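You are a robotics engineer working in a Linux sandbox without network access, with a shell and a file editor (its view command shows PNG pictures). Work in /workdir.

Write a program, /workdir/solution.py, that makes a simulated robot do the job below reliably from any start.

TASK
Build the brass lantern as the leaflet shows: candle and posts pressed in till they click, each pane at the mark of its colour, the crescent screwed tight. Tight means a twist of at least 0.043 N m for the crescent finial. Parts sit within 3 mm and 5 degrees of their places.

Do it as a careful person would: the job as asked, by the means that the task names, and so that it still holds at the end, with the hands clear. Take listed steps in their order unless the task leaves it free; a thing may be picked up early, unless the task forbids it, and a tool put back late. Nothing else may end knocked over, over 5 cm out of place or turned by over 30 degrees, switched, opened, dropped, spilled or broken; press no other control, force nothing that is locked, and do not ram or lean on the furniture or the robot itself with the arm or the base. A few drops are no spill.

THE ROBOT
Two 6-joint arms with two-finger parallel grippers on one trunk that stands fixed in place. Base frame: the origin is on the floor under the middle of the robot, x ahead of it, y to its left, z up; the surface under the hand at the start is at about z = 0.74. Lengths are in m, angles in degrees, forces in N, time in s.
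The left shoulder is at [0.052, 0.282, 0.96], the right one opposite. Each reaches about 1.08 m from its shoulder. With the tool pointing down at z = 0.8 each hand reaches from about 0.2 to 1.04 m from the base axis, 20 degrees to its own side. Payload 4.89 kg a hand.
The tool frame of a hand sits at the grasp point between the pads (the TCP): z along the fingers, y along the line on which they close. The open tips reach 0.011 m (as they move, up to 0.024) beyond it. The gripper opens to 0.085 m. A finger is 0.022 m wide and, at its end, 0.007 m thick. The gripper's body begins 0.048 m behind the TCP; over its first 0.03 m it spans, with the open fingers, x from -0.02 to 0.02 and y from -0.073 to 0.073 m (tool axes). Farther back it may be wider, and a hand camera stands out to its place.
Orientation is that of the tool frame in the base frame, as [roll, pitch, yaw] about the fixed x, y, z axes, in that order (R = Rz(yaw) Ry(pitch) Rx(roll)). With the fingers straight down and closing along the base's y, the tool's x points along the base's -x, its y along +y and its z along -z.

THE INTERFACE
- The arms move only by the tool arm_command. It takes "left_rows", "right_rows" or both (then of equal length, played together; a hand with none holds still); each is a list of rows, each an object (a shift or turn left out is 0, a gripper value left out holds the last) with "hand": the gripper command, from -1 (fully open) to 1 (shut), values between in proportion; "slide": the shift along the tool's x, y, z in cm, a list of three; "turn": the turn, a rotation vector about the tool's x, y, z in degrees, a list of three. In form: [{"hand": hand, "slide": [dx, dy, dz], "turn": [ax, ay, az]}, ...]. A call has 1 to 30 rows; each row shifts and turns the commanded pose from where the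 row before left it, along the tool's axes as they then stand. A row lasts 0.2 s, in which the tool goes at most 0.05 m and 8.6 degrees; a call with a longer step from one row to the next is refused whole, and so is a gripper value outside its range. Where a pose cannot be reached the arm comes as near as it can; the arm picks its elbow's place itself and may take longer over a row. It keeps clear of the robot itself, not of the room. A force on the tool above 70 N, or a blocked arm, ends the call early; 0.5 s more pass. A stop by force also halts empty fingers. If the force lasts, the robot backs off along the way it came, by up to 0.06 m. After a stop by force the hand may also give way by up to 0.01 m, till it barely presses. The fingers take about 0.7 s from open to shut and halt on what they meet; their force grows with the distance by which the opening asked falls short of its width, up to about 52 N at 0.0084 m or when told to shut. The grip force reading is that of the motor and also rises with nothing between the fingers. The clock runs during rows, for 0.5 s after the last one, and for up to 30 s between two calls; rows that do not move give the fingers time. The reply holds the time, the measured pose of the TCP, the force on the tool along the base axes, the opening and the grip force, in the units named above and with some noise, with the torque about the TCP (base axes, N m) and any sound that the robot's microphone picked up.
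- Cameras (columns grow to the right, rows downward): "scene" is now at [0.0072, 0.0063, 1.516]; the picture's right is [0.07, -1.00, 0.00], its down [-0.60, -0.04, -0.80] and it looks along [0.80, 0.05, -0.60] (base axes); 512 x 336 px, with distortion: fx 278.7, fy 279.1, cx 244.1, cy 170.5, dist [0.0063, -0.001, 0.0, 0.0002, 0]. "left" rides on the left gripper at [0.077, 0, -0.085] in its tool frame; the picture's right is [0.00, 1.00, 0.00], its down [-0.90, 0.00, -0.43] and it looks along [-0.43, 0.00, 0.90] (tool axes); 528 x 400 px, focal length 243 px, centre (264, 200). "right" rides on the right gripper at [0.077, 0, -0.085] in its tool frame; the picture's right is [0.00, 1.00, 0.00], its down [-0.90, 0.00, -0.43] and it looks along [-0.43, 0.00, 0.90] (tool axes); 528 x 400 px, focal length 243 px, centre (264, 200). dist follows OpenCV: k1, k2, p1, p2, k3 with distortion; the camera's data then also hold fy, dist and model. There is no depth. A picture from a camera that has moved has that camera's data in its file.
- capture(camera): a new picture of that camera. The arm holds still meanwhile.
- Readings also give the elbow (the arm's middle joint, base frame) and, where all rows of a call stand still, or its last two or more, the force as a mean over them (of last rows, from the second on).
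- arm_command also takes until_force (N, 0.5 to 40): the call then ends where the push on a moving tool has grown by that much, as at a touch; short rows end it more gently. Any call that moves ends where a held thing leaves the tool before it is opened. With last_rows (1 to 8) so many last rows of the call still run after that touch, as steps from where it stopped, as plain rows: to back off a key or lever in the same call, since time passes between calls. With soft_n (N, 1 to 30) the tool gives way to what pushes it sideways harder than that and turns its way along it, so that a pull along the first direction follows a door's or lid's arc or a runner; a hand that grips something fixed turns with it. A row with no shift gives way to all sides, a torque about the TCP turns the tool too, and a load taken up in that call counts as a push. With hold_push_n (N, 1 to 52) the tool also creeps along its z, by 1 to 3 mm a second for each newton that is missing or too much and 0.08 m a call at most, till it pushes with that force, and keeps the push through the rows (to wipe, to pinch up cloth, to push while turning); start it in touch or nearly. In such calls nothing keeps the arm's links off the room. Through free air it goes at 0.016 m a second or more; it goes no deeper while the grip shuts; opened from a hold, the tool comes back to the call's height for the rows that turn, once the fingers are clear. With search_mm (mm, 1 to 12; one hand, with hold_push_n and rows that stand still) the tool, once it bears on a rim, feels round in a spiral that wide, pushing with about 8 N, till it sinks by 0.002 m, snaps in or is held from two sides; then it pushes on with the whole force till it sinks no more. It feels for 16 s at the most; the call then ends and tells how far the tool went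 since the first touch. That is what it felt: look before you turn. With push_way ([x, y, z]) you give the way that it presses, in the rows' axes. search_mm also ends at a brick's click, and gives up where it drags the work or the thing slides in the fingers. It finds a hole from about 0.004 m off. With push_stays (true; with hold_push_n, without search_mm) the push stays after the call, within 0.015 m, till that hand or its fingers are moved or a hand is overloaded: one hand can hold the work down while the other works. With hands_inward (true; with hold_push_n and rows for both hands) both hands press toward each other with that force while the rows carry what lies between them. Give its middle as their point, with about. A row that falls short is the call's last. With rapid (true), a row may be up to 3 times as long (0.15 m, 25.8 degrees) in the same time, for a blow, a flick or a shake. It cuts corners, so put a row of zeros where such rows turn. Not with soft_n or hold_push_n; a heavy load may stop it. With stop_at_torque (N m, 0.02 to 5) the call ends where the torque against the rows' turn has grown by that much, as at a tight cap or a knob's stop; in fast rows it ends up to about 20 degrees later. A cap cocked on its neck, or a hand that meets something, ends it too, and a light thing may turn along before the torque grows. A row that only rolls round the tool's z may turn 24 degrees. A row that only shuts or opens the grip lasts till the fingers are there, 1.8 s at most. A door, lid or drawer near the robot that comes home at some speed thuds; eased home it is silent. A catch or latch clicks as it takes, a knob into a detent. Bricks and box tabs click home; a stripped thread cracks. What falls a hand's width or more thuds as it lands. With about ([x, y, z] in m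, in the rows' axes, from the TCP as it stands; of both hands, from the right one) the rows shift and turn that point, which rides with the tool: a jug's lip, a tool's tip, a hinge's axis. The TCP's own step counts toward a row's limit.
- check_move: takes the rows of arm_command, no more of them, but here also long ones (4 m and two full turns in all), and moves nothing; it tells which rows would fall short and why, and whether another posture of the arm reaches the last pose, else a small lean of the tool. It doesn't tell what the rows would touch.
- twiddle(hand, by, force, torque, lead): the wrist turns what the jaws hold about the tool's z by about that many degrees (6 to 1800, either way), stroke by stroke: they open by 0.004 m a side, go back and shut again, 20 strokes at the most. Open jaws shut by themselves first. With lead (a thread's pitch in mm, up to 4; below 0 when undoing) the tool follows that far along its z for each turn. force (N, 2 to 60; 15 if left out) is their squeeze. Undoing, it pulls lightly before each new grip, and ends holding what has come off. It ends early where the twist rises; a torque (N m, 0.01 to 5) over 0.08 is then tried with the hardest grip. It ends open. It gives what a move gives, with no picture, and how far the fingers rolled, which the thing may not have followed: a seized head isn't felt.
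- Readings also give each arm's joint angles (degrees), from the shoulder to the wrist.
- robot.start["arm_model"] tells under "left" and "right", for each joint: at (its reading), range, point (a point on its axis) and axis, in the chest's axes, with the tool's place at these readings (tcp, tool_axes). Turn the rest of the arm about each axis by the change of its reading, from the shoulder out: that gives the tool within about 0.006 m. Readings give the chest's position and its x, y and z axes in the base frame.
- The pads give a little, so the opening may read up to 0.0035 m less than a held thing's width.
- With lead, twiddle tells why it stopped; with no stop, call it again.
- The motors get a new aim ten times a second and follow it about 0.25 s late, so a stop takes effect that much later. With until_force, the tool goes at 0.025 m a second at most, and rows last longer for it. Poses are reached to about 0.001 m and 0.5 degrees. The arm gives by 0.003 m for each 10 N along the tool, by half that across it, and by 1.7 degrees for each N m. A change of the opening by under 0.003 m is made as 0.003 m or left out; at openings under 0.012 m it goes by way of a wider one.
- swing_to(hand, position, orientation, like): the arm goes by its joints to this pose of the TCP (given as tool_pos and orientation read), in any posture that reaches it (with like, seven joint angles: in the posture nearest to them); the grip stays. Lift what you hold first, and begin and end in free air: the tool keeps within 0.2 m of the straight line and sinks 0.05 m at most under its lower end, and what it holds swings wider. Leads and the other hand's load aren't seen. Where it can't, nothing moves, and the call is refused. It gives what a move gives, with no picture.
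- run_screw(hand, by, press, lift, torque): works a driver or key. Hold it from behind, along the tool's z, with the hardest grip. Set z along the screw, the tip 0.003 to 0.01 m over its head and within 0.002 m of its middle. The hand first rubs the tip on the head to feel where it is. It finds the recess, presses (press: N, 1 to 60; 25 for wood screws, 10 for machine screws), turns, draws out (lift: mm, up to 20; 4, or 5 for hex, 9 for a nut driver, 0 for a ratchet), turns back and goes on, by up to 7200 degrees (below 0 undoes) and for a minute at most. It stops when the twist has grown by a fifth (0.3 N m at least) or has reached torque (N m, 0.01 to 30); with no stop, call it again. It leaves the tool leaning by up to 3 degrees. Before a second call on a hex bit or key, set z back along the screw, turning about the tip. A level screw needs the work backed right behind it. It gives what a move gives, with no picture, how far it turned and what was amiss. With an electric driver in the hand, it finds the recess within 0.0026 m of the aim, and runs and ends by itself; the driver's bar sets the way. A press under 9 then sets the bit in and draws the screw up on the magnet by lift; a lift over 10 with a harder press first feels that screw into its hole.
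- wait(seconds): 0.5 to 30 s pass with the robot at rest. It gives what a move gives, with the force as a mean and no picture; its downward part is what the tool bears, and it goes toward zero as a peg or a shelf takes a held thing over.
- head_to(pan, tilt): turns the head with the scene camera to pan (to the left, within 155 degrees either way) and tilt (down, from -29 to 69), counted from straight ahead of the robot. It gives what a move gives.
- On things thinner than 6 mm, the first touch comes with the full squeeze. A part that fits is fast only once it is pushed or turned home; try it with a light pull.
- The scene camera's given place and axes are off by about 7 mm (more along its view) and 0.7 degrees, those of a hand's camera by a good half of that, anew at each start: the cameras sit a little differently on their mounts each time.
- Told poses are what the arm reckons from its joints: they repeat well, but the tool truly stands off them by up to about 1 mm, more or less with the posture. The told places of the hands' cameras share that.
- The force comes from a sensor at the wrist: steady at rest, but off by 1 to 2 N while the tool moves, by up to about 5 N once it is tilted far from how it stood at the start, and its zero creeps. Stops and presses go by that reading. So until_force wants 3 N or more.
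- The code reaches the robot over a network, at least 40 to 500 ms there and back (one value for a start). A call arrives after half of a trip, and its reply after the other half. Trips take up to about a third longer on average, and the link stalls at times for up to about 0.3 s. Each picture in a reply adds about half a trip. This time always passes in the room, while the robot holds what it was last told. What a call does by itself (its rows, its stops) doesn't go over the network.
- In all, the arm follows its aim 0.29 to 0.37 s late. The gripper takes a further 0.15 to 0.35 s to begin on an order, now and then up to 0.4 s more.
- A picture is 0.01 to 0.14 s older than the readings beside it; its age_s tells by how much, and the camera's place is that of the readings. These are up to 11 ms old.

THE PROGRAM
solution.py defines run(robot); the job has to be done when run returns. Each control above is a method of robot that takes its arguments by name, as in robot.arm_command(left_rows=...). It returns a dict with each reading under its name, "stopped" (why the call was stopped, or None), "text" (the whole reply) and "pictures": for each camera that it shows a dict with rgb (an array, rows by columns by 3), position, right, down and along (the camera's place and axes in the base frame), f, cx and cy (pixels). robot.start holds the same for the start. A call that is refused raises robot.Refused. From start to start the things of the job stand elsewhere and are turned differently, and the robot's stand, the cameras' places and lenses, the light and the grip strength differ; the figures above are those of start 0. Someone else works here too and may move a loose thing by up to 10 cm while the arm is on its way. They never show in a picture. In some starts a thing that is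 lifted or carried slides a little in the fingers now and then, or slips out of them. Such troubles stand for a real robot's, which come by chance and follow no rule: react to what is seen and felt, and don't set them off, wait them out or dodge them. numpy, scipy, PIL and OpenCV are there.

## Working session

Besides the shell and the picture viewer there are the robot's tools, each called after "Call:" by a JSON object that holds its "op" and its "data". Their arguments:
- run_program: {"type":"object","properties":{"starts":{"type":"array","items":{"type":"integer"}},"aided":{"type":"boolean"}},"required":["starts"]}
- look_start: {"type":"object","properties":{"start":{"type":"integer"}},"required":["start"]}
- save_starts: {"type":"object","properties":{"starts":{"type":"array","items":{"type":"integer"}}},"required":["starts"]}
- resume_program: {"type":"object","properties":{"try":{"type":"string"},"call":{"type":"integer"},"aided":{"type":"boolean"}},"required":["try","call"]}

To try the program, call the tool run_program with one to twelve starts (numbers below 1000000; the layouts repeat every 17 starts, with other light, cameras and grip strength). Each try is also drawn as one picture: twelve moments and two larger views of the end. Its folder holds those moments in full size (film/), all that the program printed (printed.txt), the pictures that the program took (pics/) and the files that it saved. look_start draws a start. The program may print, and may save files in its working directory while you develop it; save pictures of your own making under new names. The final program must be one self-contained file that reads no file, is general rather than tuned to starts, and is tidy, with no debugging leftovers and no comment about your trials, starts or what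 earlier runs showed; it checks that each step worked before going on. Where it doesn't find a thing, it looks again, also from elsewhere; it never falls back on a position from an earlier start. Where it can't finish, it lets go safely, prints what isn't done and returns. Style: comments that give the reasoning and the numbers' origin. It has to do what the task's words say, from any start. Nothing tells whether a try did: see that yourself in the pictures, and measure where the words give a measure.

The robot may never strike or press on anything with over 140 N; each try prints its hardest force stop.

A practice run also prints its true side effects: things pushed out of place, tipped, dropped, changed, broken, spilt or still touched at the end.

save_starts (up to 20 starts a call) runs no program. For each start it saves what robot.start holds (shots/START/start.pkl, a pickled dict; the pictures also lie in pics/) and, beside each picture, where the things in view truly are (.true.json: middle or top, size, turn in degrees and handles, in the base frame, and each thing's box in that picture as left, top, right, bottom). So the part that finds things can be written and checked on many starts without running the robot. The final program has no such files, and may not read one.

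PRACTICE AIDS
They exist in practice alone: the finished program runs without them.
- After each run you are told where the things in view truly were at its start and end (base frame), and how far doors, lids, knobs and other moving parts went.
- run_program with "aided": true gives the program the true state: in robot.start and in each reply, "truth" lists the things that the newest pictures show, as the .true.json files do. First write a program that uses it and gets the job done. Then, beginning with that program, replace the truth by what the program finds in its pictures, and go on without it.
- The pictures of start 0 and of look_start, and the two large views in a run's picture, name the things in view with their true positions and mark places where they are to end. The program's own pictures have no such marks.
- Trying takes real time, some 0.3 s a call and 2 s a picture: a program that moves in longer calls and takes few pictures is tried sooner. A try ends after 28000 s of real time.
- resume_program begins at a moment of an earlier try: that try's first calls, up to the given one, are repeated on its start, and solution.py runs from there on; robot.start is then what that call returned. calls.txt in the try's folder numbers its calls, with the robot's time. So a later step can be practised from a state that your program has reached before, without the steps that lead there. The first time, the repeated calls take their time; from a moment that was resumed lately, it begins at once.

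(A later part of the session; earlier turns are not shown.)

```bash
cd /workdir; cat src/e_finder.py
```

```text
# ---------------------------------------------------------------------------------------------
# Finding the things
# ---------------------------------------------------------------------------------------------

# (x, y, heading, tilt, distance) of views that show the right half of the table from several sides.
TOUR = [(0.68, -0.2, 20, -10, 0.42), (0.85, -0.25, -50, 5, 0.42), (0.98, -0.3, 0, 10, 0.38),
        (0.82, -0.25, 10, 0, 0.42), (0.85, -0.15, 55, 15, 0.4), (0.82, -0.1, 100, 0, 0.42)]
SECOND_TOUR = [(0.62, -0.05, 80, -15, 0.42), (0.65, -0.38, 0, -15, 0.42), (0.9, -0.45, -20, 5, 0.38),
               (1.0, -0.3, 35, 15, 0.36), (1.0, -0.05, 20, 15, 0.34), (0.85, -0.1, -30, -5, 0.36)]
# Shares of an outline that lie on edges: a solid in its place has 0.6 to 0.9, a misplaced one mostly under 0.3.
SURE, SUPPORTED = 0.56, 0.45


class Finder:
    def __init__(self, cell):
        self.cell = cell
        self.base, post_rack, pane_rack = Thing("base"), Thing("post rack"), Thing("pane rack")
        self.posts = [Thing("post", hole, post_rack, POST_HOLES) for hole in POST_HOLES]
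        self.panes = [Thing("pane", groove, pane_rack, PANE_GROOVES) for groove in PANE_GROOVES]
        self.loose = {name: Thing(name) for name in ("crown", "dome", "candle", "finial")}
        cell.things = [self.base, post_rack, pane_rack, *self.loose.values(), *self.posts, *self.panes]
        for thing in cell.things:
            thing.doubted = not thing.on
        self.marks = None

    def views_from(self, arm, stations):
        """Pictures from those stations (point, heading, tilt, distance) to which there is a way."""
        views, space = [], Space(self.cell, arm)
        for point, heading, tilt, distance in stations:
            tool = viewpoint(point, heading * arm.side, tilt, distance)
            if not arm.load and space.gap_at([tool], FULL_OPENING) > TIGHT:
                with suppress(NoWay):
                    self.cell.travel(arm, tool, FULL_OPENING)
                    views.append(self.cell.look(arm))
        return views

    def tour(self, stations):
        views = []
        for arm in self.cell.arms:
            if not arm.other.load:
                self.cell.park(arm.other)
            views += self.views_from(arm, [((x, y * arm.side, TABLE), *rest) for x, y, *rest in stations])
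        return views

    def known(self):
        return [thing for thing in self.cell.things if not thing.doubted and not (thing.on and thing.on.doubted)]

    def doubted(self):
        return [thing for thing in self.cell.things if thing.doubted]

    def settle(self, thing, views, spread, alone=False):
        """Fits a thing, alone or with all that stands in it, to the nearest views, and gives the fitted guess."""
        views = sorted(views, key=lambda view: -view.shows(*view.project(thing.middle[None])).sum()
                       + np.linalg.norm(view.camera[:3, 3] - thing.middle))[:7]
        guess = Guess([thing] if alone else self.cell.group(thing), spread)
        things = list(dict.fromkeys(self.known() + self.cell.group(thing.on or thing)))
        fit([guess], views, things, 6, view_spread=[1] * len(views))
        guess.support *= guess.points > 40
        return guess

    def standing(self, part, views):
        """The support for a part in its berth. In a rack it counts double, as brass hardly shows against wood."""
        support = self.settle(part, views, (1.5, 1.5, 1.5, 2, 2, 2)).support
        return support if part.on is self.base else min(2 * support, 1)

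    def search(self, thing, views, table_map, enough):
        """Looks for a thing in its berths and all over the table, in each way that it can rest. Unless the best
        find has enough support the thing stays doubted, but is left there for a closer look."""
        group, trials = self.cell.group(thing), [(0, 0, thing.frame, None)]
        local = [inverse(thing.frame) @ member.frame for member in group]

        def put(frame):
            for member, within in zip(group, local):
                member.frame = frame @ within

        for rest in thing.kind.rests:
            layout = [(member.shape, rest @ within) for member, within in zip(group, local)]
            for score, spot in table_map.search(layout, thing.period if lean_of(rest) < 1 else 360):
                put(spot @ rest)
                support = self.settle(thing, views, (6, 6, 0, 0, 0, 8)).support
                trials.append((score * support ** 2, support, thing.frame, None))
        for thing.on, thing.frame in self.cell.vacant(thing):
            support = self.standing(thing, views)
            trials.append((0.5 * support ** 2 * (support > SUPPORTED), support, thing.frame, thing.on))
        _, support, frame, thing.on = max(trials, key=lambda trial: trial[0])
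        thing.doubted = support < enough
        put(frame)

    def looks_round(self, thing, distance=0.33):
        """Pictures from several sides of the place where a thing is thought to be, by the nearer hand if it can."""
        views, point = [], thing.middle
        stations = [(point, *slant, distance) for slant in ((-35, 0), (15, 15), (75, 0), (40, 25))]
        for arm in sorted(self.cell.arms, key=lambda arm: arm.side * point[1]):
            if len(views) < 3:
                views += self.views_from(arm, stations)
        return views

    def survey(self):
        """Finds all things, and reads the colours of the marks and panes."""
        cell = self.cell
        views = [cell.view(arm, cell.robot.start) for arm in cell.arms]
        for count, stations in enumerate((TOUR, None, SECOND_TOUR, None) * 2):
            if count == 4:  # someone may have moved a thing between the pictures
                views = []
                for thing in cell.things:
                    thing.doubted = not thing.on
            if stations:
                views += self.tour(stations)
            else:  # a closer look at what is missing, or else at the colours
                for thing in self.doubted() or [self.base, self.panes[0].on]:
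                    views += self.looks_round(thing)
            # Big things first: they show how the cameras sit, which sharpens the map for the small ones.
            for names in (("base",), ("post rack", "pane rack", "crown", "dome"), ("candle", "finial")):
                table_map = TableMap(views, self.known())
                for thing in self.doubted():
                    if thing.name in names:
                        self.search(thing, views, table_map, SURE if stations else SUPPORTED)
                guesses = [Guess(cell.group(thing), (4, 4, 0, 0, 0, 3)) for thing in self.known() if not thing.on]
                if guesses:
                    fit(guesses, views, self.known(), 6, mount_spread=(3, 0.4))
            if not self.doubted() and self.read_colours(views):
                cell.floor, cell.to_edge = TABLE, table_map.distance_to_edge()
                cell.backdrop = table_map.backdrop(cell.things)
                across = TableMap.YS[cell.to_edge.any(0)]  # a wall can only stand beyond the table
                cell.left, cell.right = max(cell.left, across.max()), min(cell.right, across.min())
                return
        missing = ", ".join(thing.name for thing in self.doubted())
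        raise Trouble(f"not found: {missing}" if missing else "the panes' colours don't match the marks")

    def read_colours(self, views):
        def colour(frame, ys, zs):
            points = carry(frame, [(0, y * MM, z * MM) for y, z in product(ys, zs)])
            u, v = np.hstack([view.eye.true_hues(view.rgb_at(points, self.cell.things)) for view in views])
            # With wood showing through it, blue glass comes as far as (0.6, 0.3); red begins at (1.2, -0.3).
            return 0 if len(u) < 15 else RED if np.median(u) > 0.9 else BLUE if np.median(v) > -0.2 else GREEN

        marks = [colour(self.base.frame @ turn("z", 30 + 60 * side) @ shift(60.3 * MM), range(-12, 13, 4), [28])
                 for side in range(6)]
        colours = [colour(pane.frame @ turn("z", 90), (-10, 0, 10), range(35, 90, 10)) for pane in self.panes]
        if sorted(marks) != sorted(colours) or not all(marks):
            return False
        self.marks, self.base.shape, self.base.period = marks, base_shape(tuple(marks)), 360
        for pane, stuff in zip(self.panes, colours):
            pane.colour, pane.shape = stuff, pane_shape(stuff)
        return True

    def calibrate(self):
        """Measures how each camera sits on its hand. Near and far views from several sides tell a shift from a turn."""
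        for arm in self.cell.arms:
            stations = [(-50, -12, 0.2), (0, -5, 0.33), (30, 20, 0.2), (110, -12, 0.2), (70, 0, 0.28)]
            views = self.views_from(arm, [(self.base.middle, *station) for station in stations])
            if len(views) > 2 and not self.base.doubted:
                fit([Guess([self.base], (4, 4, 0, 0, 0, 3))], views, self.known(), 8, (3, 0.4), [0.3] * len(views))

    def clear_doubts(self):
        """Finds all doubted things again. With one hand full the other may not get to see them all,
        but only the base can't wait."""
        for thing in self.cell.things:
            if thing.doubted:
                try:
                    found = self.find_again(thing)
                finally:
                    self.cell.floor = TABLE
                if not found and (thing is self.base or not any(arm.load for arm in self.cell.arms)):
                    raise Lost(f"the {thing.name} can't be found")

    def find_again(self, thing):
        """Looks for a thing that may have moved or fallen: round where it was, and then all over the table.
        Each tour begins with new pictures, as the thing may have moved on since the last."""
        cell, foot, views = self.cell, thing.frame[:3, 3], []
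        before = Guess(cell.group(thing), np.zeros(6))
        for arm in cell.arms:
            if padded(arm.balls())[:, 2].min() < ABOVE_ALL + 0.03 and not arm.load:
                cell.park(arm)
        for stations in (None, None, TOUR, None, SECOND_TOUR + TOUR, None, TOUR, None):
            cell.floor, enough = ABOVE_ALL, SUPPORTED if views and not stations else SURE
            views = self.tour(stations) if stations else views + self.looks_round(thing)
            if not views:
                continue
            thing.doubted = self.settle(thing, views, (3, 3, 0, 0, 0, 3)).support < SURE + 0.1
            if thing.doubted:
                self.search(thing, views, TableMap(views, self.known()), enough)
                if thing.kind.depth and not thing.on:  # one of the small parts
                    self.choose(thing, [thing.frame] + leaning_poses(thing, views, self.known()), views, foot)
                elif thing.doubted and "rack" in thing.name:
                    self.take_stock(thing, views)
            lying = thing.kind.side_grip and not (thing.doubted or thing.on)
            if lying and all(other.kind.side_grip for other in self.doubted()):
                # Nothing tall is astray, so the hand can go low. Only from there do a post's two ends look different.
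                cell.floor = TABLE
                near = self.looks_round(thing, 0.17)
                self.choose(thing, [thing.frame], near if len(near) > 1 else near + views, foot)
                views += near
            if not thing.doubted:
                return True
        before.undo()
        return False

    def take_stock(self, rack, views):
        """If the rack itself is where it is thought to be, the parts that aren't seen in it are to be looked for."""
        if self.settle(rack, views, np.zeros(6), alone=True).support > SUPPORTED:
            for part in self.cell.group(rack)[1:]:
                if self.standing(part, views) < SUPPORTED:
                    part.on, part.doubted = None, True

    def choose(self, thing, frames, views, foot):
        """Leaves a loose part in the best fit from some poses, each tried both ways round. A pane looks the same
        both ways; it will have toppled away from where its foot came down."""
        flip, trials = shift(*thing.shape.middle) @ turn("y", 180) @ shift(*-thing.shape.middle), []
        for frame in frames:
            for thing.frame in (frame, frame @ flip):
                guess = self.settle(thing, views, (4, 4, 4, 8, 8, 8))
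                likelier = np.linalg.norm(thing.frame[:2, 3] - foot[:2]) < np.linalg.norm(thing.middle[:2] - foot[:2])
                trials.append((guess.merit * (1.06 if likelier else 1), guess.support, thing.frame))
        _, support, thing.frame = max(trials, key=lambda trial: trial[0])
        thing.doubted, laid = support < SUPPORTED, thing.laid()
        if abs(carry(laid, thing.shape.corners) - carry(thing.frame, thing.shape.corners)).max() < 3 * MM:
            thing.frame = laid

    def clear_spots(self, thing, wanted, movable=(), planned=(), pitch=7):
        """Places on the table for a thing, best first: near the wanted one, and a hand's width from the edge and
        the other things, more from tall ones. The movable things count for less, planned ones as if they were there."""
        xs, ys = np.meshgrid(TableMap.XS, TableMap.YS, indexing="ij")
        cost = 0.25 * np.hypot(xs - wanted[0], ys - wanted[1]) + 1.5 * np.maximum(0.21 - self.cell.to_edge, 0)
        cost[self.cell.to_edge < 0.11] = np.inf
        if thing is self.base:  # an arm can work on the lantern's top up to 0.84 m away, if the other can make room
            cost += 4 * np.maximum(np.hypot(xs - shoulder(1)[0], abs(ys) - shoulder(1)[1]) - 0.84, 0)
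            cost += 2 * np.maximum(abs(ys) - 0.13, 0)
        else:  # within these bounds a part can be gripped whichever way it comes to lie
            cost += np.maximum(abs(ys) - 0.3, 0) + np.maximum(abs(xs - 0.75) - 0.15, 0)
        for other in [*self.cell.things, *planned]:
            if not other.on and not self.cell.holder(other) and other is not thing:
                group = self.cell.group(other)
                distance = TableMap.distance_to(group)
                tall = any(member.middle[2] > TABLE + 0.03 for member in group)
                crowding = 2 * np.maximum(0.14 - distance, 0) + tall * np.maximum(0.19 - distance, 0)
                crowding[distance < thing.shape.radius + 0.012] = np.inf
                cost += np.minimum(crowding, 0.11) if other in movable else crowding
        xs, ys, cost = (layer[::pitch, ::pitch].ravel() for layer in (xs, ys, cost))
        return [(xs[k], ys[k]) for k in np.argsort(cost) if np.isfinite(cost[k])]
```

```bash
cd /workdir; cat src/c_vision.py
```

```text
# ---------------------------------------------------------------------------------------------
# Seeing: colours, outlines, and fitting the solids to them
# ---------------------------------------------------------------------------------------------

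FOCAL, CENTRE = 243.0, np.array([264.0, 200.0])  # the hand cameras, from the task
MOUNT = shift(0.077, 0, -0.085) @ turn("y", -25.5) @ turn("z", 90)  # camera axes: right, down, along


def ramp(value, none, full):
    return np.clip((value - none) / (full - none), 0, 1)


def hues(rgb):
    """Log ratios red to green and blue to green, which shade hardly changes. The 8 calms dark pixels."""
    logs = np.log(np.float32(rgb) + 8)
    return logs[..., 0] - logs[..., 1], logs[..., 2] - logs[..., 1]


class Eye:
    """What is particular to one hand camera: how it sits on the tool and its colour cast."""

    def __init__(self, rgb):
        self.mount = MOUNT
        u, v = hues(rgb)
        cloth = (u + v < -0.25) & (u < -0.05) & (v < 0) & (rgb[..., 1] > 40)
        self.cloth_hue = (np.median(u[cloth]), np.median(v[cloth])) if cloth.mean() > 0.05 else (-0.22, -0.21)

    def true_hues(self, rgb):
        """Hues counted from the cloth's, which takes the colour cast out: grey then lies at (0.22, 0.2),
        wood near (0.5, -0.2), brass from (0.3, -0.2) to (0.7, -2)."""
        u, v = hues(rgb)
        return u - self.cloth_hue[0], v - self.cloth_hue[1]

    def likeness(self, rgb):
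        """For each stuff and pixel, 0 to 1."""
        (u, v), light = self.true_hues(rgb), np.float32(rgb.max(-1))
        warm, lit = u - v, ramp(light, 25, 45)
        cloth = (ramp(abs(warm), 0.3, 0.15) * ramp(u + v, 0.36, 0.24) * ramp(u + v, -0.9, -0.6)
                 * ramp(light, 10, 22) * ramp(light, 215, 190))
        red = ramp(u + 0.4 * v, 0.5, 0.75) * lit
        green = ramp(u + v, -0.35, -0.6) * ramp(u, 0.15, -0.05) * lit
        blue = ramp(v, 0.3, 0.48) * lit
        yellow = ramp(warm, 0.25, 0.55) * ramp(u, -0.05, 0.15) * (1 - 0.8 * red)
        woody = ramp(u + 0.4 * v, 0.26, 0.36) * ramp(v, -1.2, -0.8)
        brass = np.maximum(yellow * (1 - 0.7 * woody), 0.8 * ramp(light, 220, 245) * (1 - woody))  # it may glare white
        white = ramp(u, 0.1, 0.18) * ramp(warm, 0.8, 0.55) * ramp(light, 45, 80) * (1 - blue)
        colour = np.max([red, green, blue], 0)
        return np.stack([cloth, brass, yellow * woody, white, red, green, blue, colour]).astype(np.float32)


def sample(image, pixels):
    """The image at fractional pixels (an array ... x 2 with two leading axes); 0 outside."""
    return cv2.remap(image, np.ascontiguousarray(pixels, np.float32), None, cv2.INTER_LINEAR)


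def viewpoint(point, heading, tilt, distance):
    """The tool pose whose camera looks at a point; the tool is tilted from straight down toward the heading."""
    return (shift(*point) @ turn("z", heading) @ turn("y", -tilt) @ DOWN
            @ shift(*-carry(MOUNT, [0, 0, distance])))


class Sight:
    """What a camera would see from a tool pose, given the robot's bulk."""

    SIZE = np.array([528, 400])

    def __init__(self, eye, tool, balls):
        self.eye, self.tool, self.balls = eye, tool, balls
        self.robot_depth = self._robot_depth()

    @property
    def camera(self):
        return self.tool @ self.eye.mount

    def _robot_depth(self):
        depth = np.full(self.SIZE[::-1], np.inf, np.float32)
        centres = carry(inverse(self.camera), self.balls[:, :3])
        for k in np.argsort(-centres[:, 2]):
            centre, radius = centres[k], self.balls[k, 3] + 1.5 * MM
            if centre[2] > 1.3 * radius:
                scale = FOCAL / centre[2]
                stretch = np.linalg.norm(centre) / centre[2]
                oval = (tuple(centre[:2] * scale + CENTRE), (2 * radius * scale * stretch, 2 * radius * scale),
                        np.degrees(np.arctan2(centre[1], centre[0])))
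                cv2.ellipse(depth, oval, float(centre[2] - radius), -1)
        return depth

    def project(self, points, camera=None):
        """Pixels and depths of points in the base frame."""
        local = carry(inverse(self.camera if camera is None else camera), points)
        return local[..., :2] / np.maximum(local[..., 2:], 1e-3) * FOCAL + CENTRE, local[..., 2]

    def shows(self, pixels, depth, border=4):
        """Whether points lie in the picture and in front of the robot."""
        index = np.clip(pixels, 0, self.SIZE - 1).astype(int)
        inside = np.all((pixels > border) & (pixels < self.SIZE - 1 - border), -1) & (depth > 0.05)
        return inside & (self.robot_depth[index[..., 1], index[..., 0]] > depth)

    def uncovered(self, things):
        """A mask of the pixels that none of the things takes up."""
        mask = np.ones(self.SIZE[::-1], np.uint8)
        for thing in things:
            for corners in thing.shape.pieces:
                pixels, depth = self.project(carry(thing.frame, corners))
                if depth.min() > 0.03:
                    cv2.fillConvexPoly(mask, cv2.convexHull(pixels.round().astype(np.int32)), 0)
        return mask

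    def cast(self, things, pixels, camera=None):
        """Depth, stuff and index of the first of the things at each pixel."""
        camera = self.camera if camera is None else camera
        rays = np.c_[(pixels - CENTRE) / FOCAL, np.ones(len(pixels))]
        depth, stuff, owner = np.full(len(rays), np.inf), np.full(len(rays), CLOTH), np.full(len(rays), -1)
        for index, thing in enumerate(things):
            local = inverse(thing.frame) @ camera
            hit, hit_stuff = thing.shape.cast(local[:3, 3], rays @ local[:3, :3].T)
            first = hit < depth
            depth[first], stuff[first], owner[first] = hit[first], hit_stuff[first], index
        return depth, stuff, owner


class View(Sight):
    """A sight with its picture."""

    def __init__(self, eye, tool, balls, rgb):
        super().__init__(eye, tool, balls)
        self.rgb = cv2.GaussianBlur(np.uint8(rgb), (0, 0), 0.6)

    def rgb_at(self, points, things=()):
        """The colours at those points that the robot and the things don't hide."""
        pixels, depth = self.project(points)
        seen = self.shows(pixels, depth) & (self.cast(things, pixels)[0] > depth - 6 * MM) & (depth < 0.55)
        index = pixels[seen].round().astype(int)
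        return self.rgb[index[:, 1], index[:, 0]]

    def belies(self, thing):
        """Whether bare cloth shows where the thing should be."""
        cloth = self.eye.likeness(self.rgb_at(carry(thing.frame, thing.shape.core)))[CLOTH]
        return len(cloth) > 0.5 * len(thing.shape.core) and cloth.mean() > 0.45


class Outline:
    """Points on a thing's edges at which this view should show a change of stuff."""

    def __init__(self, view, camera, thing, things):
        shape, local = thing.shape, inverse(thing.frame) @ camera
        start, end, one, other = shape.edges.transpose(1, 0, 2)
        facing = [((local[:3, 3] - start) * normal).sum(1) > 0 for normal in (one, other)]
        rim = facing[0] != facing[1]
        start, end, outward, stuff = start[rim], end[rim], (one + other)[rim], shape.stuffs[shape.edge_piece[rim]]

        def project(points):
            return view.project(points, local)

        # One point to every 3 pixels; the golden ratio spreads the remainders over short edges.
        lengths = np.minimum(np.linalg.norm(project(end)[0] - project(start)[0], axis=1), 300)
        counts = (lengths / 3 + np.arange(len(lengths)) * 0.618 % 1).astype(int)
        edge = np.repeat(np.arange(len(counts)), counts)
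        share = (np.arange(len(edge)) - (np.cumsum(counts) - counts)[edge] + 0.5) / counts[edge]
        points = start[edge] + share[:, None] * (end - start)[edge]
        pixels, depth = project(points)
        run = project(points + 0.01 * (end - start)[edge])[0] - pixels
        normals = run[:, ::-1] * [1, -1] / (np.linalg.norm(run, axis=1, keepdims=True) + 1e-12)
        normals *= np.sign(((project(points + 1e-4 * outward[edge])[0] - pixels) * normals).sum(1))[:, None]
        keep = view.shows(pixels + 2 * normals, depth) & view.shows(pixels - 2 * normals, depth)
        points, pixels, depth, normals, stuff = (each[keep] for each in (points, pixels, depth, normals, stuff[edge]))
        probes = np.vstack([pixels + offset * normals for offset in (-1.2, 0.3, 1.8)])
        hit, hit_stuff, owner = (a.reshape(3, -1) for a in view.cast(things, probes, camera))
        keep = ((owner[0] == things.index(thing)) & (hit_stuff[0] == stuff) & (hit[1] > depth - 3 * MM)
                & (hit_stuff[1] != stuff) & (hit_stuff[2] != stuff) & (hit[2] > depth - 12 * MM))
        self.thing, self.points, self.pixels, self.normals = thing, points[keep], pixels[keep], normals[keep]
        self.inside, self.outside = stuff[keep], hit_stuff[2][keep]

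    def slopes(self, camera, pivot):
        """Where the points show now, and how they move along their normals with a step of the pivot or the camera."""
        world = carry(self.thing.frame, self.points)
        local = carry(inverse(camera), world)
        slope = FOCAL / local[:, 2:] * np.c_[self.normals, -(self.normals * local[:, :2]).sum(1) / local[:, 2]]
        own = slope @ camera[:3, :3].T @ pivot[:3, :3]
        return (local[:, :2] / local[:, 2:] * FOCAL + CENTRE, np.c_[own, np.cross(carry(inverse(pivot), world), own)],
                -np.c_[slope, np.cross(local, slope)])

    def scan(self, view, span):
        """Along each point's normal: offsets (pixels), the colour change there, and how well it suits the edge."""
        offsets = np.arange(-span - 1.5, span + 1.6, 0.5)
        pixels = self.pixels[:, None] + offsets[:, None] * self.normals[:, None]
        rgb, rows = sample(view.rgb, pixels), np.arange(len(pixels))
        like, light = view.eye.likeness(rgb), rgb.mean(-1)
        tone = rgb - 0.8 * light[..., None]  # shiny brass is full of light and dark bands, so mostly the colour counts
        inside, outside = like[self.inside, rows], like[self.outside, rows]
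        outside = np.maximum(outside, 0.6 * (1 - inside))  # the room, the robot or a shadow may lie behind
        change = np.linalg.norm(tone[:, 5:-1] - tone[:, 1:-5], axis=-1)
        contrast = np.tanh(change / (0.3 * light[:, 3:-3] + 10))
        return offsets[3:-3], change, contrast * (0.15 + 0.85 * inside[:, :-6]) * (0.15 + 0.85 * outside[:, 6:])


def best_slide(scans, normals, span):
    """The shift in the picture that lays the most points on suitable edges."""
    offsets, suit = scans[0][0], np.vstack([scan[2] for scan in scans])
    steps = np.arange(-int(span), int(span) + 1)
    slides = np.array([(a, b) for a in steps for b in steps if np.hypot(a, b) <= span])
    index = ((slides @ normals.T - offsets[0]) * 2).round().astype(int).clip(0, len(offsets) - 1)
    score = suit[np.arange(len(normals)), index].sum(1)
    return slides[np.argmax(score * (1 - 0.2 * (slides ** 2).sum(1) / span ** 2))]


def pick_edges(scan, expected, width):
    """The best edge near the expected offset for each point, to a fraction of a pixel, and its weight."""
    offsets, change, suit = scan
    best = (suit * np.exp(-0.5 * ((offsets - expected[:, None]) / width) ** 2)).argmax(1)
    near = change * (abs(offsets - offsets[best][:, None]) < 1.6)
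    peak = np.maximum(near - 0.6 * near.max(1, keepdims=True), 0) + 1e-9 * (near > 0)
    return peak @ offsets / (peak.sum(1) + 1e-12), ramp(suit[np.arange(len(best)), best], 0.12, 0.5)


class Guess:
    """Things that move as one, and by how much they may be off: mm along and degrees about the axes of a pivot."""

    def __init__(self, things, spread, pivot=None):
        self.things, self.frames = things, [thing.frame for thing in things]
        self.pivot = shift(*things[0].middle) if pivot is None else pivot
        self.spread = np.r_[np.array(spread[:3]) * MM, np.radians(spread[3:])] + 1e-6
        self.points = 0  # after a fit: how many outline points should show,
        self.support = 0.0  # and which share of them lies on an edge

    @property
    def merit(self):
        """For choosing between fits to the same views. A quarter of the points find some edge by chance."""
        return self.points * (self.support - 0.25)

    def place(self, step):
        move = nudged(self.pivot, step) @ inverse(self.pivot)
        for thing, frame in zip(self.things, self.frames):
            thing.frame = move @ frame

    def undo(self):
        self.place(np.zeros(6))


def fit(guesses, views, things, span=8, mount_spread=(0, 0), view_spread=None):
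    """Moves the guesses until their outlines lie on the pictures' edges (robust least squares).

    span is how far off they may appear, in pixels. With mount_spread (mm, degrees) the cameras' seats are
    fitted too. view_spread gives for each view by how many mm its told pose may be off."""
    def spread(mm, degrees):
        return np.repeat([mm * MM, np.radians(degrees)], 3) + 1e-6

    eyes = list(dict.fromkeys(view.eye for view in views))
    mounts = [eye.mount for eye in eyes]
    view_spread = [0.5] * len(views) if view_spread is None else view_spread
    spreads = np.array([guess.spread for guess in guesses] + [spread(*mount_spread)] * len(eyes)
                       + [spread(mm, 0.1 * mm) for mm in view_spread])
    steps = np.zeros_like(spreads)

    def camera(v):
        e = eyes.index(views[v].eye)
        return nudged(views[v].tool @ nudged(mounts[e], steps[len(guesses) + e]), steps[v - len(views)])

    for stage, width in enumerate((3, 2, 1.3, 1)):
        reach = span if stage == 0 else span / 2 if stage == 1 else 0
        matches = []
        for g, guess in enumerate(guesses):
            for v, view in enumerate(views):
                outlines = [Outline(view, camera(v), thing, things) for thing in guess.things]
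                outlines = [outline for outline in outlines if len(outline.points)]
                if not outlines:
                    continue
                scans = [outline.scan(view, np.ceil(reach + 2 * width)) for outline in outlines]
                normals = np.vstack([outline.normals for outline in outlines])
                slide = best_slide(scans, normals, reach) if reach and len(normals) > 15 else np.zeros(2)
                for outline, scan in zip(outlines, scans):
                    offset, weight = pick_edges(scan, outline.normals @ slide, width)
                    matches.append((g, v, outline, outline.pixels + offset[:, None] * outline.normals, weight))
        for softness in (4 * width, width, 0.6 * width, 0.6 * width):
            hessian = np.diag(spreads.ravel() ** -2.0)
            gradient = steps.ravel() * spreads.ravel() ** -2.0
            tally = np.zeros((len(guesses), 2))
            for g, v, outline, found, weight in matches:
                pixels, by_thing, by_camera = outline.slopes(camera(v), nudged(guesses[g].pivot, steps[g]))
                miss = ((pixels - found) * outline.normals).sum(1)
                jacobian = np.c_[by_thing, by_camera, by_camera]
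                blocks = [g, len(guesses) + eyes.index(views[v].eye), len(steps) - len(views) + v]
                columns = (6 * np.array(blocks)[:, None] + np.arange(6)).ravel()
                trust = weight / (1 + (miss / softness) ** 2)  # one point counts as good to about a pixel
                hessian[np.ix_(columns, columns)] += jacobian.T @ (jacobian * trust[:, None])
                gradient[columns] += jacobian.T @ (miss * trust)
                tally[g] += len(miss), weight @ ramp(abs(miss), 1.8, 0.8)
            steps -= np.linalg.solve(hessian, gradient).reshape(-1, 6)
            for guess, step in zip(guesses, steps):
                guess.place(step)
    for guess, (points, agreeing) in zip(guesses, tally):
        guess.points, guess.support = int(points), agreeing / max(points, 1)
    if mount_spread[0]:
        for e, eye in enumerate(eyes):
            eye.mount = nudged(mounts[e], steps[len(guesses) + e])


def evidence(sight, thing, things):
    """What a picture from here would tell of a thing's pose: its share of a fit's normal equations."""
    slopes = Outline(sight, sight.camera, thing, things).slopes(sight.camera, thing.frame)[1]
    return slopes.T @ slopes


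def vagueness(known, thing):
    """By how many mm a thing's foot stays in doubt, given the sum of the evidence."""
    variance = np.diag(np.linalg.inv(known + np.diag(np.repeat([3 * MM, np.radians(4)], 3) ** -2.0)))
    rim = 0 if thing.period == ROUND else thing.shape.corners[:, 0].max()
    return np.sqrt(variance @ np.array([1, 1, 0.5, 0.03, 0.03, rim]) ** 2) / MM


class TableMap:
    """The views laid over the table at chosen heights. A surface looks alike in all views at its own height,
    and a place is empty if any view sees the cloth through it."""

    CELL, LAYER, PAD = 3 * MM, 8 * MM, 50
    XS, YS = np.arange(0.45, 1.3, CELL), np.arange(-0.78, 0.78, CELL)  # all that the arms can reach

    def __init__(self, views, known):
        self.views, self.known, self.layers = views, known, {}
        self.free = [view.uncovered(known) for view in views]

    def layer(self, level):
        """Each stuff's mean likeness over the views, 0 to 255; for the cloth the greatest."""
        if level not in self.layers:
            points = np.stack(np.broadcast_arrays(self.XS[:, None], self.YS, TABLE + level * self.LAYER), -1)
            total, count = np.zeros((len(STUFFS), *points.shape[:2]), np.float32), 0
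            for view, free in zip(self.views, self.free):
                pixels, depth = view.project(points)
                shown = view.shows(pixels, depth) & (depth < 0.65) & (sample(free, pixels) > 0)
                like = view.eye.likeness(sample(view.rgb, pixels)[shown])
                total[CLOTH, shown] = np.maximum(total[CLOTH, shown], like[CLOTH])
                total[1:, shown] += like[1:]
                count = count + shown
            total[1:] /= np.maximum(count, min(2, len(self.views)))
            self.layers[level] = np.pad(np.uint8(255 * total), ((0, 0), (self.PAD,) * 2, (self.PAD,) * 2))
        return self.layers[level]

    def bare(self):
        """The cells where cloth was seen."""
        return self.layer(0)[CLOTH, self.PAD:-self.PAD, self.PAD:-self.PAD] > 127

    def distance_to_edge(self):
        """For each cell, how far it lies inside the table's edge."""
        cloth = cv2.morphologyEx(self.bare().astype(np.uint8), cv2.MORPH_OPEN, np.ones((9, 9)))
        top = cv2.fillConvexPoly(np.zeros_like(cloth), cv2.convexHull(cv2.findNonZero(cloth)), 1)
        return cv2.distanceTransform(np.pad(top, 1), cv2.DIST_L2, 5)[1:-1, 1:-1] * self.CELL

    def backdrop(self, things):
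        """Points on a fence round all at the back that is neither cloth nor a part: the leaflet and the wall.
        The leaflet is an A3 card that leans back by 15 degrees or more."""
        other = ~self.bare() & (self.distance_to(things) > 0.03) & (self.XS[:, None] > 0.95)
        other = cv2.morphologyEx(other.astype(np.uint8), cv2.MORPH_OPEN, np.ones((15, 15)))
        i, j = np.nonzero(other > cv2.erode(other, np.ones((3, 3))))
        return np.vstack([np.c_[self.XS[i] + 0.27 * up, self.YS[j], np.full(len(i), TABLE + up)]
                          for up in np.arange(0, 0.3, 0.01)])

    @classmethod
    def cells(cls, points):
        """The indices of the cells nearest to some points."""
        return tuple(((points[..., k] - axis[0]) / cls.CELL).round().astype(int).clip(0, len(axis) - 1)
                     for k, axis in enumerate((cls.XS, cls.YS)))

    @classmethod
    def distance_to(cls, things):
        """For each cell, how far it lies from the nearest of the things, seen from above."""
        free = np.ones((len(cls.XS), len(cls.YS)), np.uint8)
        for thing in things:
            free[cls.cells(carry(thing.frame, thing.shape.skin))] = 0
        return cv2.distanceTransform(free, cv2.DIST_L2, 5) * cls.CELL

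    def search(self, layout, period):
        """The best few (score, pose on the table) for a layout, a list of (shape, pose over the table).
        period is the turn after which it looks the same."""
        def mean(stuff, points, yaw):
            """For each place, a stuff's mean likeness at points that lie thus from it."""
            total = np.zeros((len(self.XS), len(self.YS)), np.uint16)
            for i, j, level in (carry(turn("z", yaw), points) / [self.CELL, self.CELL, self.LAYER]).round().astype(int):
                total += self.layer(level)[stuff, i + self.PAD:, j + self.PAD:][:len(self.XS), :len(self.YS)]
            return np.float32(total) / 255 / len(points)

        faces, margin, core = self._probes(layout)
        yaws = np.arange(0, period, 6 if layout[0][0].radius > 0.04 else 12)
        # Its stuffs should show, cloth round it, and above all no cloth through it.
        scores = np.array([np.prod([mean(stuff, points, yaw) for stuff, points in faces.items()], 0) ** (1 / len(faces))
                           * mean(CLOTH, margin, yaw) * (1 - mean(CLOTH, core, yaw)) ** 6 for yaw in yaws])
        scores[:, self.distance_to(self.known) < 6 * MM] = 0
        peaks = []
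        for _ in range(6):
            k, i, j = np.unravel_index(scores.argmax(), scores.shape)
            peaks.append((scores[k, i, j], on_table(self.XS[i], self.YS[j], yaws[k])))
            # The map tells a turn badly, so other turns at the same place stay in the running.
            alike = abs((yaws - yaws[k] + period / 2) % period - period / 2) < 17
            scores[alike, max(i - 8, 0):i + 9, max(j - 8, 0):j + 9] = 0
        return [(score, spot) for score, spot in peaks if score > max(0.1, 0.6 * peaks[0][0])]

    @staticmethod
    def _probes(layout):
        """Points of a layout: of each stuff some that show from above, some on the table round it, some inside."""
        pick = np.random.default_rng(0)
        skin = np.vstack([carry(frame, shape.skin) for shape, frame in layout])
        points, stuffs = [], []
        for yaw in range(0, 360, 60):
            origin = carry(turn("z", yaw), [0.25, 0, 0.4])
            rays = pick.choice(skin, 300) - origin
            hits = [shape.cast(carry(inverse(frame), origin), rays @ frame[:3, :3]) for shape, frame in layout]
            depth, stuff = np.array(hits).transpose(1, 0, 2)
            first = (depth.argmin(0), np.arange(len(rays)))
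            met = np.isfinite(depth[first])
            points.append(origin + rays[met] * depth[first][met, None])
            stuffs.append(stuff[first][met].astype(int))
        points, stuffs = np.vstack(points), np.concatenate(stuffs)
        faces = {stuff: pick.choice(points[stuffs == stuff], 50)
                 for stuff in set(stuffs) if (stuffs == stuff).mean() > 0.02}
        around = pick.uniform(skin.min(0) - 0.015, skin.max(0) + 0.015, (4000, 3)) * [1, 1, 0]
        distance = cKDTree(skin[:, :2]).query(around[:, :2])[0]
        core = np.vstack([carry(frame, shape.core) for shape, frame in layout])
        return faces, around[(distance > 7 * MM) & (distance < 15 * MM)][:50], pick.choice(core, 50)


def leaning_poses(thing, views, known):
    """A few poses, at any slant, in which a thing fills what shows its colours and isn't a known thing.
    They are drawn at random round the likeliest points in space, and the best are bred in ever finer steps."""
    signs, dice, core = [], np.random.default_rng(0), thing.shape.core
    for view in views:
        like = view.eye.likeness(view.rgb)
        telling = view.uncovered([other for other in known if WOOD not in other.shape.stuffs])
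        telling = telling * np.isinf(view.robot_depth)
        signs.append((like[np.unique(thing.shape.stuffs)].max(0) - like[CLOTH] - 0.6 * like[WOOD]) * telling)

    def sign_at(points):
        total = np.zeros(points.shape[:2])
        for view, sign in zip(views, signs):
            pixels, depth = view.project(points)
            total += sample(sign, pixels) * (depth > 0.05) * (depth < 0.55)
        return np.where(points[..., 2] > TABLE - 2 * MM, total, -len(views))

    xs, ys = TableMap.XS[::2], TableMap.YS[::2]
    space = np.stack(np.broadcast_arrays(xs[:, None, None], ys[:, None], TABLE + np.arange(0.003, 0.13, 0.006)), -1)
    space = space.reshape(len(xs), -1, 3)
    seeds = space.reshape(-1, 3)[np.argsort(-sign_at(space), None)[:150]]
    probes, turns = dice.choice(core, 60), Rotation.random(20000, dice)
    places = dice.choice(seeds, len(turns)) - turns.apply(dice.choice(core, len(turns)) - thing.shape.middle)
    for step in (6, 4, 3, 2, 1.5, 1):
        points = places[:, None] + (probes - thing.shape.middle) @ turns.as_matrix().transpose(0, 2, 1)
        best = np.argsort(-sign_at(points).mean(1))[:200]
        finds = [pose(places[k], turns[k].as_matrix()) @ shift(*-thing.shape.middle) for k in best]
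        parents = np.repeat(best, 20)
        places = places[parents] + dice.normal(0, step * MM, (len(parents), 3))
        turns = Rotation.from_rotvec(dice.normal(0, step * MM / thing.shape.radius, (len(parents), 3))) * turns[parents]
    poses = []
    while finds and len(poses) < 4:
        poses.append(finds[0])
        filled = cKDTree(carry(finds[0], core))
        finds = [find for find in finds if filled.query(carry(find, probes))[0].max() > 0.012]
    return poses
```

```bash
cd /workdir; cat src/a_shapes.py; cat dev/vw.py
```

```text
"""Builds the brass lantern in the leaflet's order: base, candle, posts, panes, crown, dome, crescent.

The parts are known as simple solids. The hand cameras find them on the green table and measure
them again before every grip and every insertion. The base is first set where both hands reach it
from straight above; one hand then works while the other lends its camera from the side.

Lengths are in m (the solids in mm), angles in degrees, forces in N. A pose is a 4 x 4 matrix.
"""
import heapq
from contextlib import suppress
from functools import lru_cache
from itertools import product

import cv2
import numpy as np
from numpy.linalg import inv as inverse
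from scipy.spatial import ConvexHull, cKDTree
from scipy.spatial.distance import cdist
from scipy.spatial.transform import Rotation

MM = 0.001
TABLE = 0.74  # height of the table top, from the task
UP = np.array([0.0, 0.0, 1.0])


class Trouble(Exception):
    """A step did not work out; the text says which and how."""


class Lost(Trouble):
    """A thing is nowhere on the table, so there is no use in trying again."""


class BoxedIn(Trouble):
    """A part has fallen where its fellows in the rack keep the hands from it."""


# ---------------------------------------------------------------------------------------------
# Poses
# ---------------------------------------------------------------------------------------------

def pose(place=(0, 0, 0), axes=np.eye(3)):
    matrix = np.eye(4)
    matrix[:3, :3], matrix[:3, 3] = axes, place
    return matrix


def shift(x=0.0, y=0.0, z=0.0):
    return pose((x, y, z))


def turn(axis, degrees):
    i, j = {"x": (1, 2), "y": (2, 0), "z": (0, 1)}[axis]
    matrix = np.eye(4)
    matrix[i, i] = matrix[j, j] = np.cos(np.radians(degrees))
    matrix[j, i] = np.sin(np.radians(degrees))
    matrix[i, j] = -matrix[j, i]
    return matrix


def carry(frame, points):
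    """Points given in a frame, seen from outside it."""
    return np.asarray(points) @ frame[:3, :3].T + frame[:3, 3]


def nudged(frame, step):
    """The frame shifted by step[:3] and turned by step[3:] (radians), in its own axes."""
    return frame @ pose(step[:3], Rotation.from_rotvec(step[3:]).as_matrix())


def step_between(start, end):
    """The step that nudges start onto end."""
    relative = inverse(start) @ end
    return np.r_[relative[:3, 3], Rotation.from_matrix(relative[:3, :3]).as_rotvec()]


def apart(start, end):
    """Distance and angle between two poses."""
    step = step_between(start, end)
    return np.linalg.norm(step[:3]), np.degrees(np.linalg.norm(step[3:]))


def yaw_of(frame):
    return np.degrees(np.arctan2(frame[1, 0], frame[0, 0]))


def lean_of(frame):
    return np.degrees(np.arccos(np.clip(frame[2, 2], -1, 1)))


def on_table(x, y, yaw):
    return shift(x, y, TABLE) @ turn("z", yaw)


DOWN = turn("y", 180)  # the tool straight down, its camera on the robot's side


# ---------------------------------------------------------------------------------------------
# The parts as unions of convex pieces. Sizes in mm, measured in close pictures and by the jaws.
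# A part's frame sits in the middle of its foot with z up; hexagons have a corner on x.
# ---------------------------------------------------------------------------------------------

STUFFS = ("cloth", "brass", "wood", "white", "red", "green", "blue", "colour")
CLOTH, BRASS, WOOD, WHITE, RED, GREEN, BLUE, COLOUR = range(len(STUFFS))
CORNER = 1 / np.cos(np.radians(30))  # a hexagon's corner radius over its apothem


def block(stuff, xs, ys, zs, yaw=0):
    return [(stuff, carry(turn("z", yaw), [(x, y, z) for x in xs for y in ys for z in zs]))]


def lathe(stuff, profile, sides=16):
    """A convex (radius, height) profile turned about z."""
    angles = np.arange(sides) * 2 * np.pi / sides
    return [(stuff, np.array([(r * np.cos(a), r * np.sin(a), z) for r, z in profile for a in angles]))]


def hexagon(stuff, profile):
    return lathe(stuff, [(apothem * CORNER, z) for apothem, z in profile], 6)


def ring(stuff, radii, zs, sides):
    angles = np.arange(sides + 1) * 2 * np.pi / sides
    return [(stuff, np.array([(r * np.cos(a), r * np.sin(a), z) for r in radii for z in zs for a in angles[k:k + 2]]))
            for k in range(sides)]


class Shape:
    """Convex pieces, arranged for casting rays, finding outlines and keeping clear."""

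    def __init__(self, pieces):
        self.stuffs = np.array([stuff for stuff, _ in pieces])
        planes, edges, self.edge_piece, skin, centres = [], [], [], [], []
        for index, (_, corners) in enumerate(pieces):
            hull = ConvexHull(corners * MM)
            normals = hull.equations[:, :3]
            planes.append(hull.equations[np.unique(hull.equations.round(5), axis=0, return_index=True)[1]])
            for i, triangle in enumerate(hull.simplices):
                skin.append(self._dotted(hull.points[triangle]))
                centres.append(np.broadcast_to(hull.points.mean(0), skin[-1].shape))
                for k, j in enumerate(hull.neighbors[i]):
                    if i < j and normals[i] @ normals[j] < 0.9999:
                        edges.append([*hull.points[np.delete(triangle, k)], normals[i], normals[j]])
                        self.edge_piece.append(index)
        self.planes = np.vstack(planes)
        self.first_plane = np.cumsum([0] + [len(p) for p in planes[:-1]])
        self.edges, self.edge_piece = np.array(edges), np.array(self.edge_piece)
        self.pieces = [corners * MM for _, corners in pieces]
        self.corners = np.vstack(self.pieces)
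        self.middle = (self.corners.min(0) + self.corners.max(0)) / 2
        self.radius = np.linalg.norm(self.corners - self.middle, axis=1).max()
        skin, centres = np.vstack(skin), np.vstack(centres)
        fine, coarse = (np.unique((skin / (mm * MM)).round(), axis=0, return_index=True)[1] for mm in (3, 7))
        self.skin, self.coarse_skin = skin[fine], skin[coarse]
        self.core = 0.6 * skin[coarse] + 0.4 * centres[coarse]  # points well inside

    @staticmethod
    def _dotted(triangle):
        """Points about 3 mm apart on a triangle."""
        n = int(np.linalg.norm(triangle - np.roll(triangle, 1, 0), axis=1).max() / (3 * MM)) + 1
        i, j = np.triu_indices(n + 1)
        return np.c_[i, j - i, n - j] / n @ triangle

    def cast(self, origin, rays):
        """Where each ray first meets the shape (in ray lengths; inf if never), and which stuff."""
        depth, stuff = np.full(len(rays), np.inf), np.full(len(rays), -1)
        toward = self.middle - origin
        near = toward @ toward - (rays @ toward) ** 2 / (rays ** 2).sum(1) < self.radius ** 2
        if near.any():
            slope = rays[near] @ self.planes[:, :3].T + 1e-12
            cross = -(self.planes[:, :3] @ origin + self.planes[:, 3]) / slope
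            enter = np.maximum.reduceat(np.where(slope < 0, cross, -np.inf), self.first_plane, 1)
            leave = np.minimum.reduceat(np.where(slope > 0, cross, np.inf), self.first_plane, 1)
            enter[(enter > leave) | (enter < 0)] = np.inf
            depth[near], stuff[near] = enter.min(1), self.stuffs[enter.argmin(1)]
        return depth, stuff


SOCKET_RADIUS, SLOT_RADIUS = 58 * MM, 50.2 * MM


@lru_cache(None)
def base_shape(marks=(COLOUR,) * 6):
    pieces = hexagon(BRASS, [(68.9, 0), (68.9, 4.5), (65.7, 10)]) + hexagon(BRASS, [(43, 6), (43, 12)])
    pieces += ring(BRASS, (42.5 * CORNER, 65.7 * CORNER), (8, 27.9), 6) + ring(BRASS, (18.7, 22.5), (12, 22), 12)
    for side, stuff in enumerate(marks):
        pieces += block(stuff, (56.9, 63.8), (-17, 17), (27.8, 28), 30 + 60 * side)
        pieces += block(stuff, (65.6, 65.8), (-17, 17), (14, 24), 30 + 60 * side)
    return Shape(pieces)


@lru_cache(None)
def pane_shape(stuff=COLOUR):
    return Shape(block(BRASS, (-20.4, 20.4), (-2.2, 2.2), (0, 99.5))
                 + block(stuff, (-17.4, 17.4), (-2.25, 2.25), (3, 96.4)))


def crescent_pieces():
    """Between a circle of 16.5 mm round z = 37.5 and one of 12.5 mm round z = 42, which meet in the horns."""
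    outer, inner = np.radians(np.linspace(-133, 133, 13)), np.radians(np.linspace(-112, 112, 13))
    rims = np.stack([np.c_[16.5 * np.sin(outer), 37.5 - 16.5 * np.cos(outer)],
                     np.c_[12.5 * np.sin(inner), 42 - 12.5 * np.cos(inner)]], 1)
    return [(BRASS, np.array([(x, y, z) for x, z in rims[k:k + 2].reshape(4, 2) for y in (-2, 2)])) for k in range(12)]


CANDLE = Shape(lathe(WHITE, [(18, 0), (18, 45)], 20) + lathe(BRASS, [(2, 45), (4.5, 51), (0.5, 63)], 8))
POST = Shape(lathe(BRASS, [(4, 0), (4, 14)], 12) + lathe(BRASS, [(5.3, 14), (5.3, 98)], 12)
             + lathe(BRASS, [(6.7, 14), (6.7, 16), (5.3, 19)], 12) + lathe(BRASS, [(5.3, 51), (6.4, 56), (5.3, 61)], 12)
             + lathe(BRASS, [(5.3, 93), (6.8, 96), (6.8, 98.5)], 12)
             + lathe(BRASS, [(2.9, 98), (2.9, 106), (0.7, 113)], 12))
CROWN = Shape(ring(BRASS, (36 * CORNER, 62 * CORNER), (5, 14), 6) + ring(BRASS, (58 * CORNER, 62 * CORNER), (0, 5), 6))
DOME = Shape(hexagon(BRASS, [(35, 0), (35, 7.5)]) + hexagon(BRASS, [(43, 7.5), (43, 11.5)])
             + lathe(BRASS, [(35, 11.5), (39, 19), (40, 27), (37, 36), (28, 46), (11, 57)], 24)
             + lathe(BRASS, [(10.4, 55), (10.4, 74)]) + lathe(BRASS, [(2.5, 74), (2.5, 83)], 8))
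FINIAL = Shape(lathe(BRASS, [(11.75, 0), (11.75, 12.5), (8.5, 16), (3, 18)]) + lathe(BRASS, [(2.8, 17), (2.8, 22)], 8)
               + crescent_pieces())
POST_RACK = Shape(block(WOOD, (-80, 80), (-50, 50), (0, 23.5)))
PANE_RACK = Shape(block(WOOD, (-100, 100), (-55, 55), (0, 26)))
# Where the parts stand in their racks.
POST_HOLES = [shift(x * MM, y * MM, 10 * MM) for y in (-28, 28) for x in (-55, 0, 55)]
PANE_GROOVES = [shift(x * MM, y * MM, 8 * MM) for y in (-32, 32) for x in (-65, 0, 65)]


def resting(shape, tipped):
    """The pose of a shape that lies tipped like this, its middle over the origin."""
    x, y, _ = carry(tipped, shape.middle)
    return shift(-x, -y, -carry(tipped, shape.corners)[:, 2].min()) @ tipped


class Kind:
    """How a sort of thing rests, is gripped and goes in. Lengths in mm.

    period     the turn about z after which it is the same again; ROUND if any turn will do
    rests      the ways in which it can lie on the table
    top_grip   (point between the pads, level of the fingertips, width there, room for each finger, steepest tilt)
    side_grip  for one that lies: (distances along its axis, the best first; width there)
    depth      how far it sinks into its place
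    slack      how far short of that a touch still means that it is in: less than the lowest rim it could stand on
    aside      how far outside that place it is held up to the cameras, so that the cloth shows behind it
    press      for one that clicks: (level of its upper shoulder, opening at which the fingertips bear on that)"""

    def __init__(self, name, shape, period, rests=(np.eye(4),), top_grip=None, side_grip=None,
                 depth=0, slack=0, aside=0, press=None):
        self.name, self.shape, self.period = name, shape, period
        self.rests = [resting(shape, tipped) for tipped in rests]
        self.top_grip, self.side_grip, self.press = top_grip, side_grip, press
        self.depth, self.slack, self.aside = depth * MM, slack * MM, aside * MM


ROUND = 30  # steps in which a free turn is tried
KINDS = {kind.name: kind for kind in [
    Kind("base", base_shape(), 60, top_grip=((0, 0, 26), 13.3, 44.8, 4.8, 33)),  # by the candle's cup
    Kind("post rack", POST_RACK, 180),
    Kind("pane rack", PANE_RACK, 180),
    Kind("crown", CROWN, 60, top_grip=((0, 49, 10), 2, 26, 8, 36), depth=15, slack=3),
    Kind("dome", DOME, 60, top_grip=((0, 0, 68), 58.5, 20.8, 9, 36), depth=8, slack=4, aside=125),
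    Kind("candle", CANDLE, ROUND, rests=(turn("y", 90), np.eye(4)), top_grip=((0, 0, 35), 25, 36, 7, 12),
         side_grip=([11], 36), depth=13, slack=5.5, aside=100, press=(45, 15)),
    Kind("finial", FINIAL, ROUND, rests=(turn("x", -102),), top_grip=((0, 0, 28), 21, 4, 10, 0),
         side_grip=([4], 23.5), depth=11, aside=80),
    Kind("post", POST, ROUND, rests=(turn("y", 90),), top_grip=((0, 0, 96), 70, 13.4, 8, 36),
         side_grip=([35, 56, 78, 18, 95], 12.7), depth=14, slack=7.5, aside=60, press=(98.5, 7)),
    Kind("pane", pane_shape(), 180, rests=(turn("x", 90), turn("y", 90)), top_grip=((0, 0, 90), 72, 4.4, 7, 24),
         side_grip=([35, 48, 15, 62, 78, 92], 40.8), depth=16, slack=9, aside=50)]}


class Thing:
    """A part or rack and where it is believed to be."""

    def __init__(self, kind, frame=np.eye(4), on=None, berths=()):
        self.kind, self.name, self.frame = KINDS[kind], kind, frame
        self.shape, self.period, self.colour = self.kind.shape, self.kind.period, None
        self.on = on  # the rack or base that it stands in
        self.berths = [(on, berth) for berth in berths]  # where in a rack or the base it can stand
        self.doubted = False  # whether it has to be looked for
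        self.home = self.clicked = False  # whether it was felt to go into its place, and heard to click

    @property
    def middle(self):
        return carry(self.frame, self.shape.middle)

    def laid(self, up=UP):
        """The pose in which it would lie or stand on the table, with that side on top which now faces a direction."""
        spins = range(0, 360, 5 if self.period == ROUND else self.period)
        tops = [(self.frame @ turn("z", spin))[:3, :3] @ rest[2, :3] for rest, spin in product(self.kind.rests, spins)]
        top = max(tops + [self.frame[:3, 2]], key=lambda top: top @ up)
        heading = np.degrees(np.arctan2(top[1], top[0]))
        tip = turn("z", heading) @ turn("y", -np.degrees(np.arccos(np.clip(top[2], -1, 1)))) @ turn("z", -heading)
        return shift(*self.middle[:2], TABLE) @ resting(self.shape, tip @ self.frame)
# viewer for recorded runs: python vw.py RUN n1 n2 ... [-s scale] [-c name]
from off import *
import sol
def load(run):
    P=pickle.load(open(f'/workdir/runs/{run}/views.pkl','rb'))
    F=sorted([f for f in glob.glob(f'/workdir/runs/{run}/pics/*.png') if 'scene' not in f],key=lambda f:(int(f.split('/')[-1].split('_')[0]),f))
    if len(F)!=len(P): print('pics',len(F),'views',len(P))
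    for p,f in zip(P[::-1],F[::-1]): p['file']=f
    return P
def things_of(state,marks=None):
    T=[Thing(n,F) for n,c,F,on,d in state]
    for t,(n,c,F,on,d) in zip(T,state):
        t.on=T[on] if on is not None else None; t.colour=c; t.doubted=d
        if c: t.shape=pane_shape(c)
    return T
class E: pass
def view_of(p,eyes=None):
    rgb=cv2.imdecode(p['png'],cv2.IMREAD_COLOR) if 'png' in p else cv2.imread(p['file'])[:,:,::-1].copy()
    e=eyes.setdefault(p['h'],Eye(rgb)) if eyes is not None else Eye(rgb)
    e.mount=p['mount']; e.cloth_hue=p['hue']
    B=np.vstack([arm_balls(SIDE[h],joints_for(SIDE[h],p['tools'][h]),p['w'][h])[1] for h in SIDE])
    v=View(e,p['tools'][p['h']],B,rgb); v.raw=rgb; v.n=p['n']; return v
if __name__=='__main__':
    import argparse; a=argparse.ArgumentParser(); a.add_argument('run'); a.add_argument('n',type=int,nargs='+'); a.add_argument('-s',type=int,default=1); a.add_argument('-c'); a.add_argument('-r',type=int,default=60); a.add_argument('-k',type=int,default=2); a.add_argument('--raw',action='store_true'); a.add_argument('--next',action='store_true'); a=a.parse_args()
    P=load(a.run); ims=[]
    for n in a.n:
        k=min(range(len(P)),key=lambda k:abs(P[k]['n']-n)); p=P[k]; v=view_of(p); T=things_of(p['state'])
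        if a.next:
            k2=next(j for j in range(k,len(P)) if P[j]['n']>p['n']+1); q=P[k2]; T=things_of(q['state'])
            for h,i in q['load'].items(): T[i].frame=p['tools'][h]@inverse(q['tools'][h])@T[i].frame
        which=[t for t in T if t.name==a.c] if a.c else None
        if a.c and p['load'] and any(T[i].name==a.c for i in p['load'].values()): which=[T[i] for i in p['load'].values()]
        print(p['n'],p['h'])
        if a.c:
            c=v.project(which[0].middle[None])[0][0]; lo=(np.clip(c-a.r,0,np.array([528,400])-2*a.r)*a.s).astype(int)
            im=(cv2.resize(v.raw,None,fx=a.s,fy=a.s,interpolation=cv2.INTER_CUBIC) if a.raw else overlay(v,T,which,a.s)[::-1,::-1])[lo[1]:lo[1]+2*a.r*a.s,lo[0]:lo[0]+2*a.r*a.s][::-1,::-1]
        else: im=cv2.resize(v.raw,None,fx=a.s,fy=a.s,interpolation=cv2.INTER_CUBIC)[::-1,::-1] if a.raw else overlay(v,T,None,a.s)
        ims.append(im)
    mont(ims,'/workdir/view/a.png',min(a.k,len(ims)),1)
```

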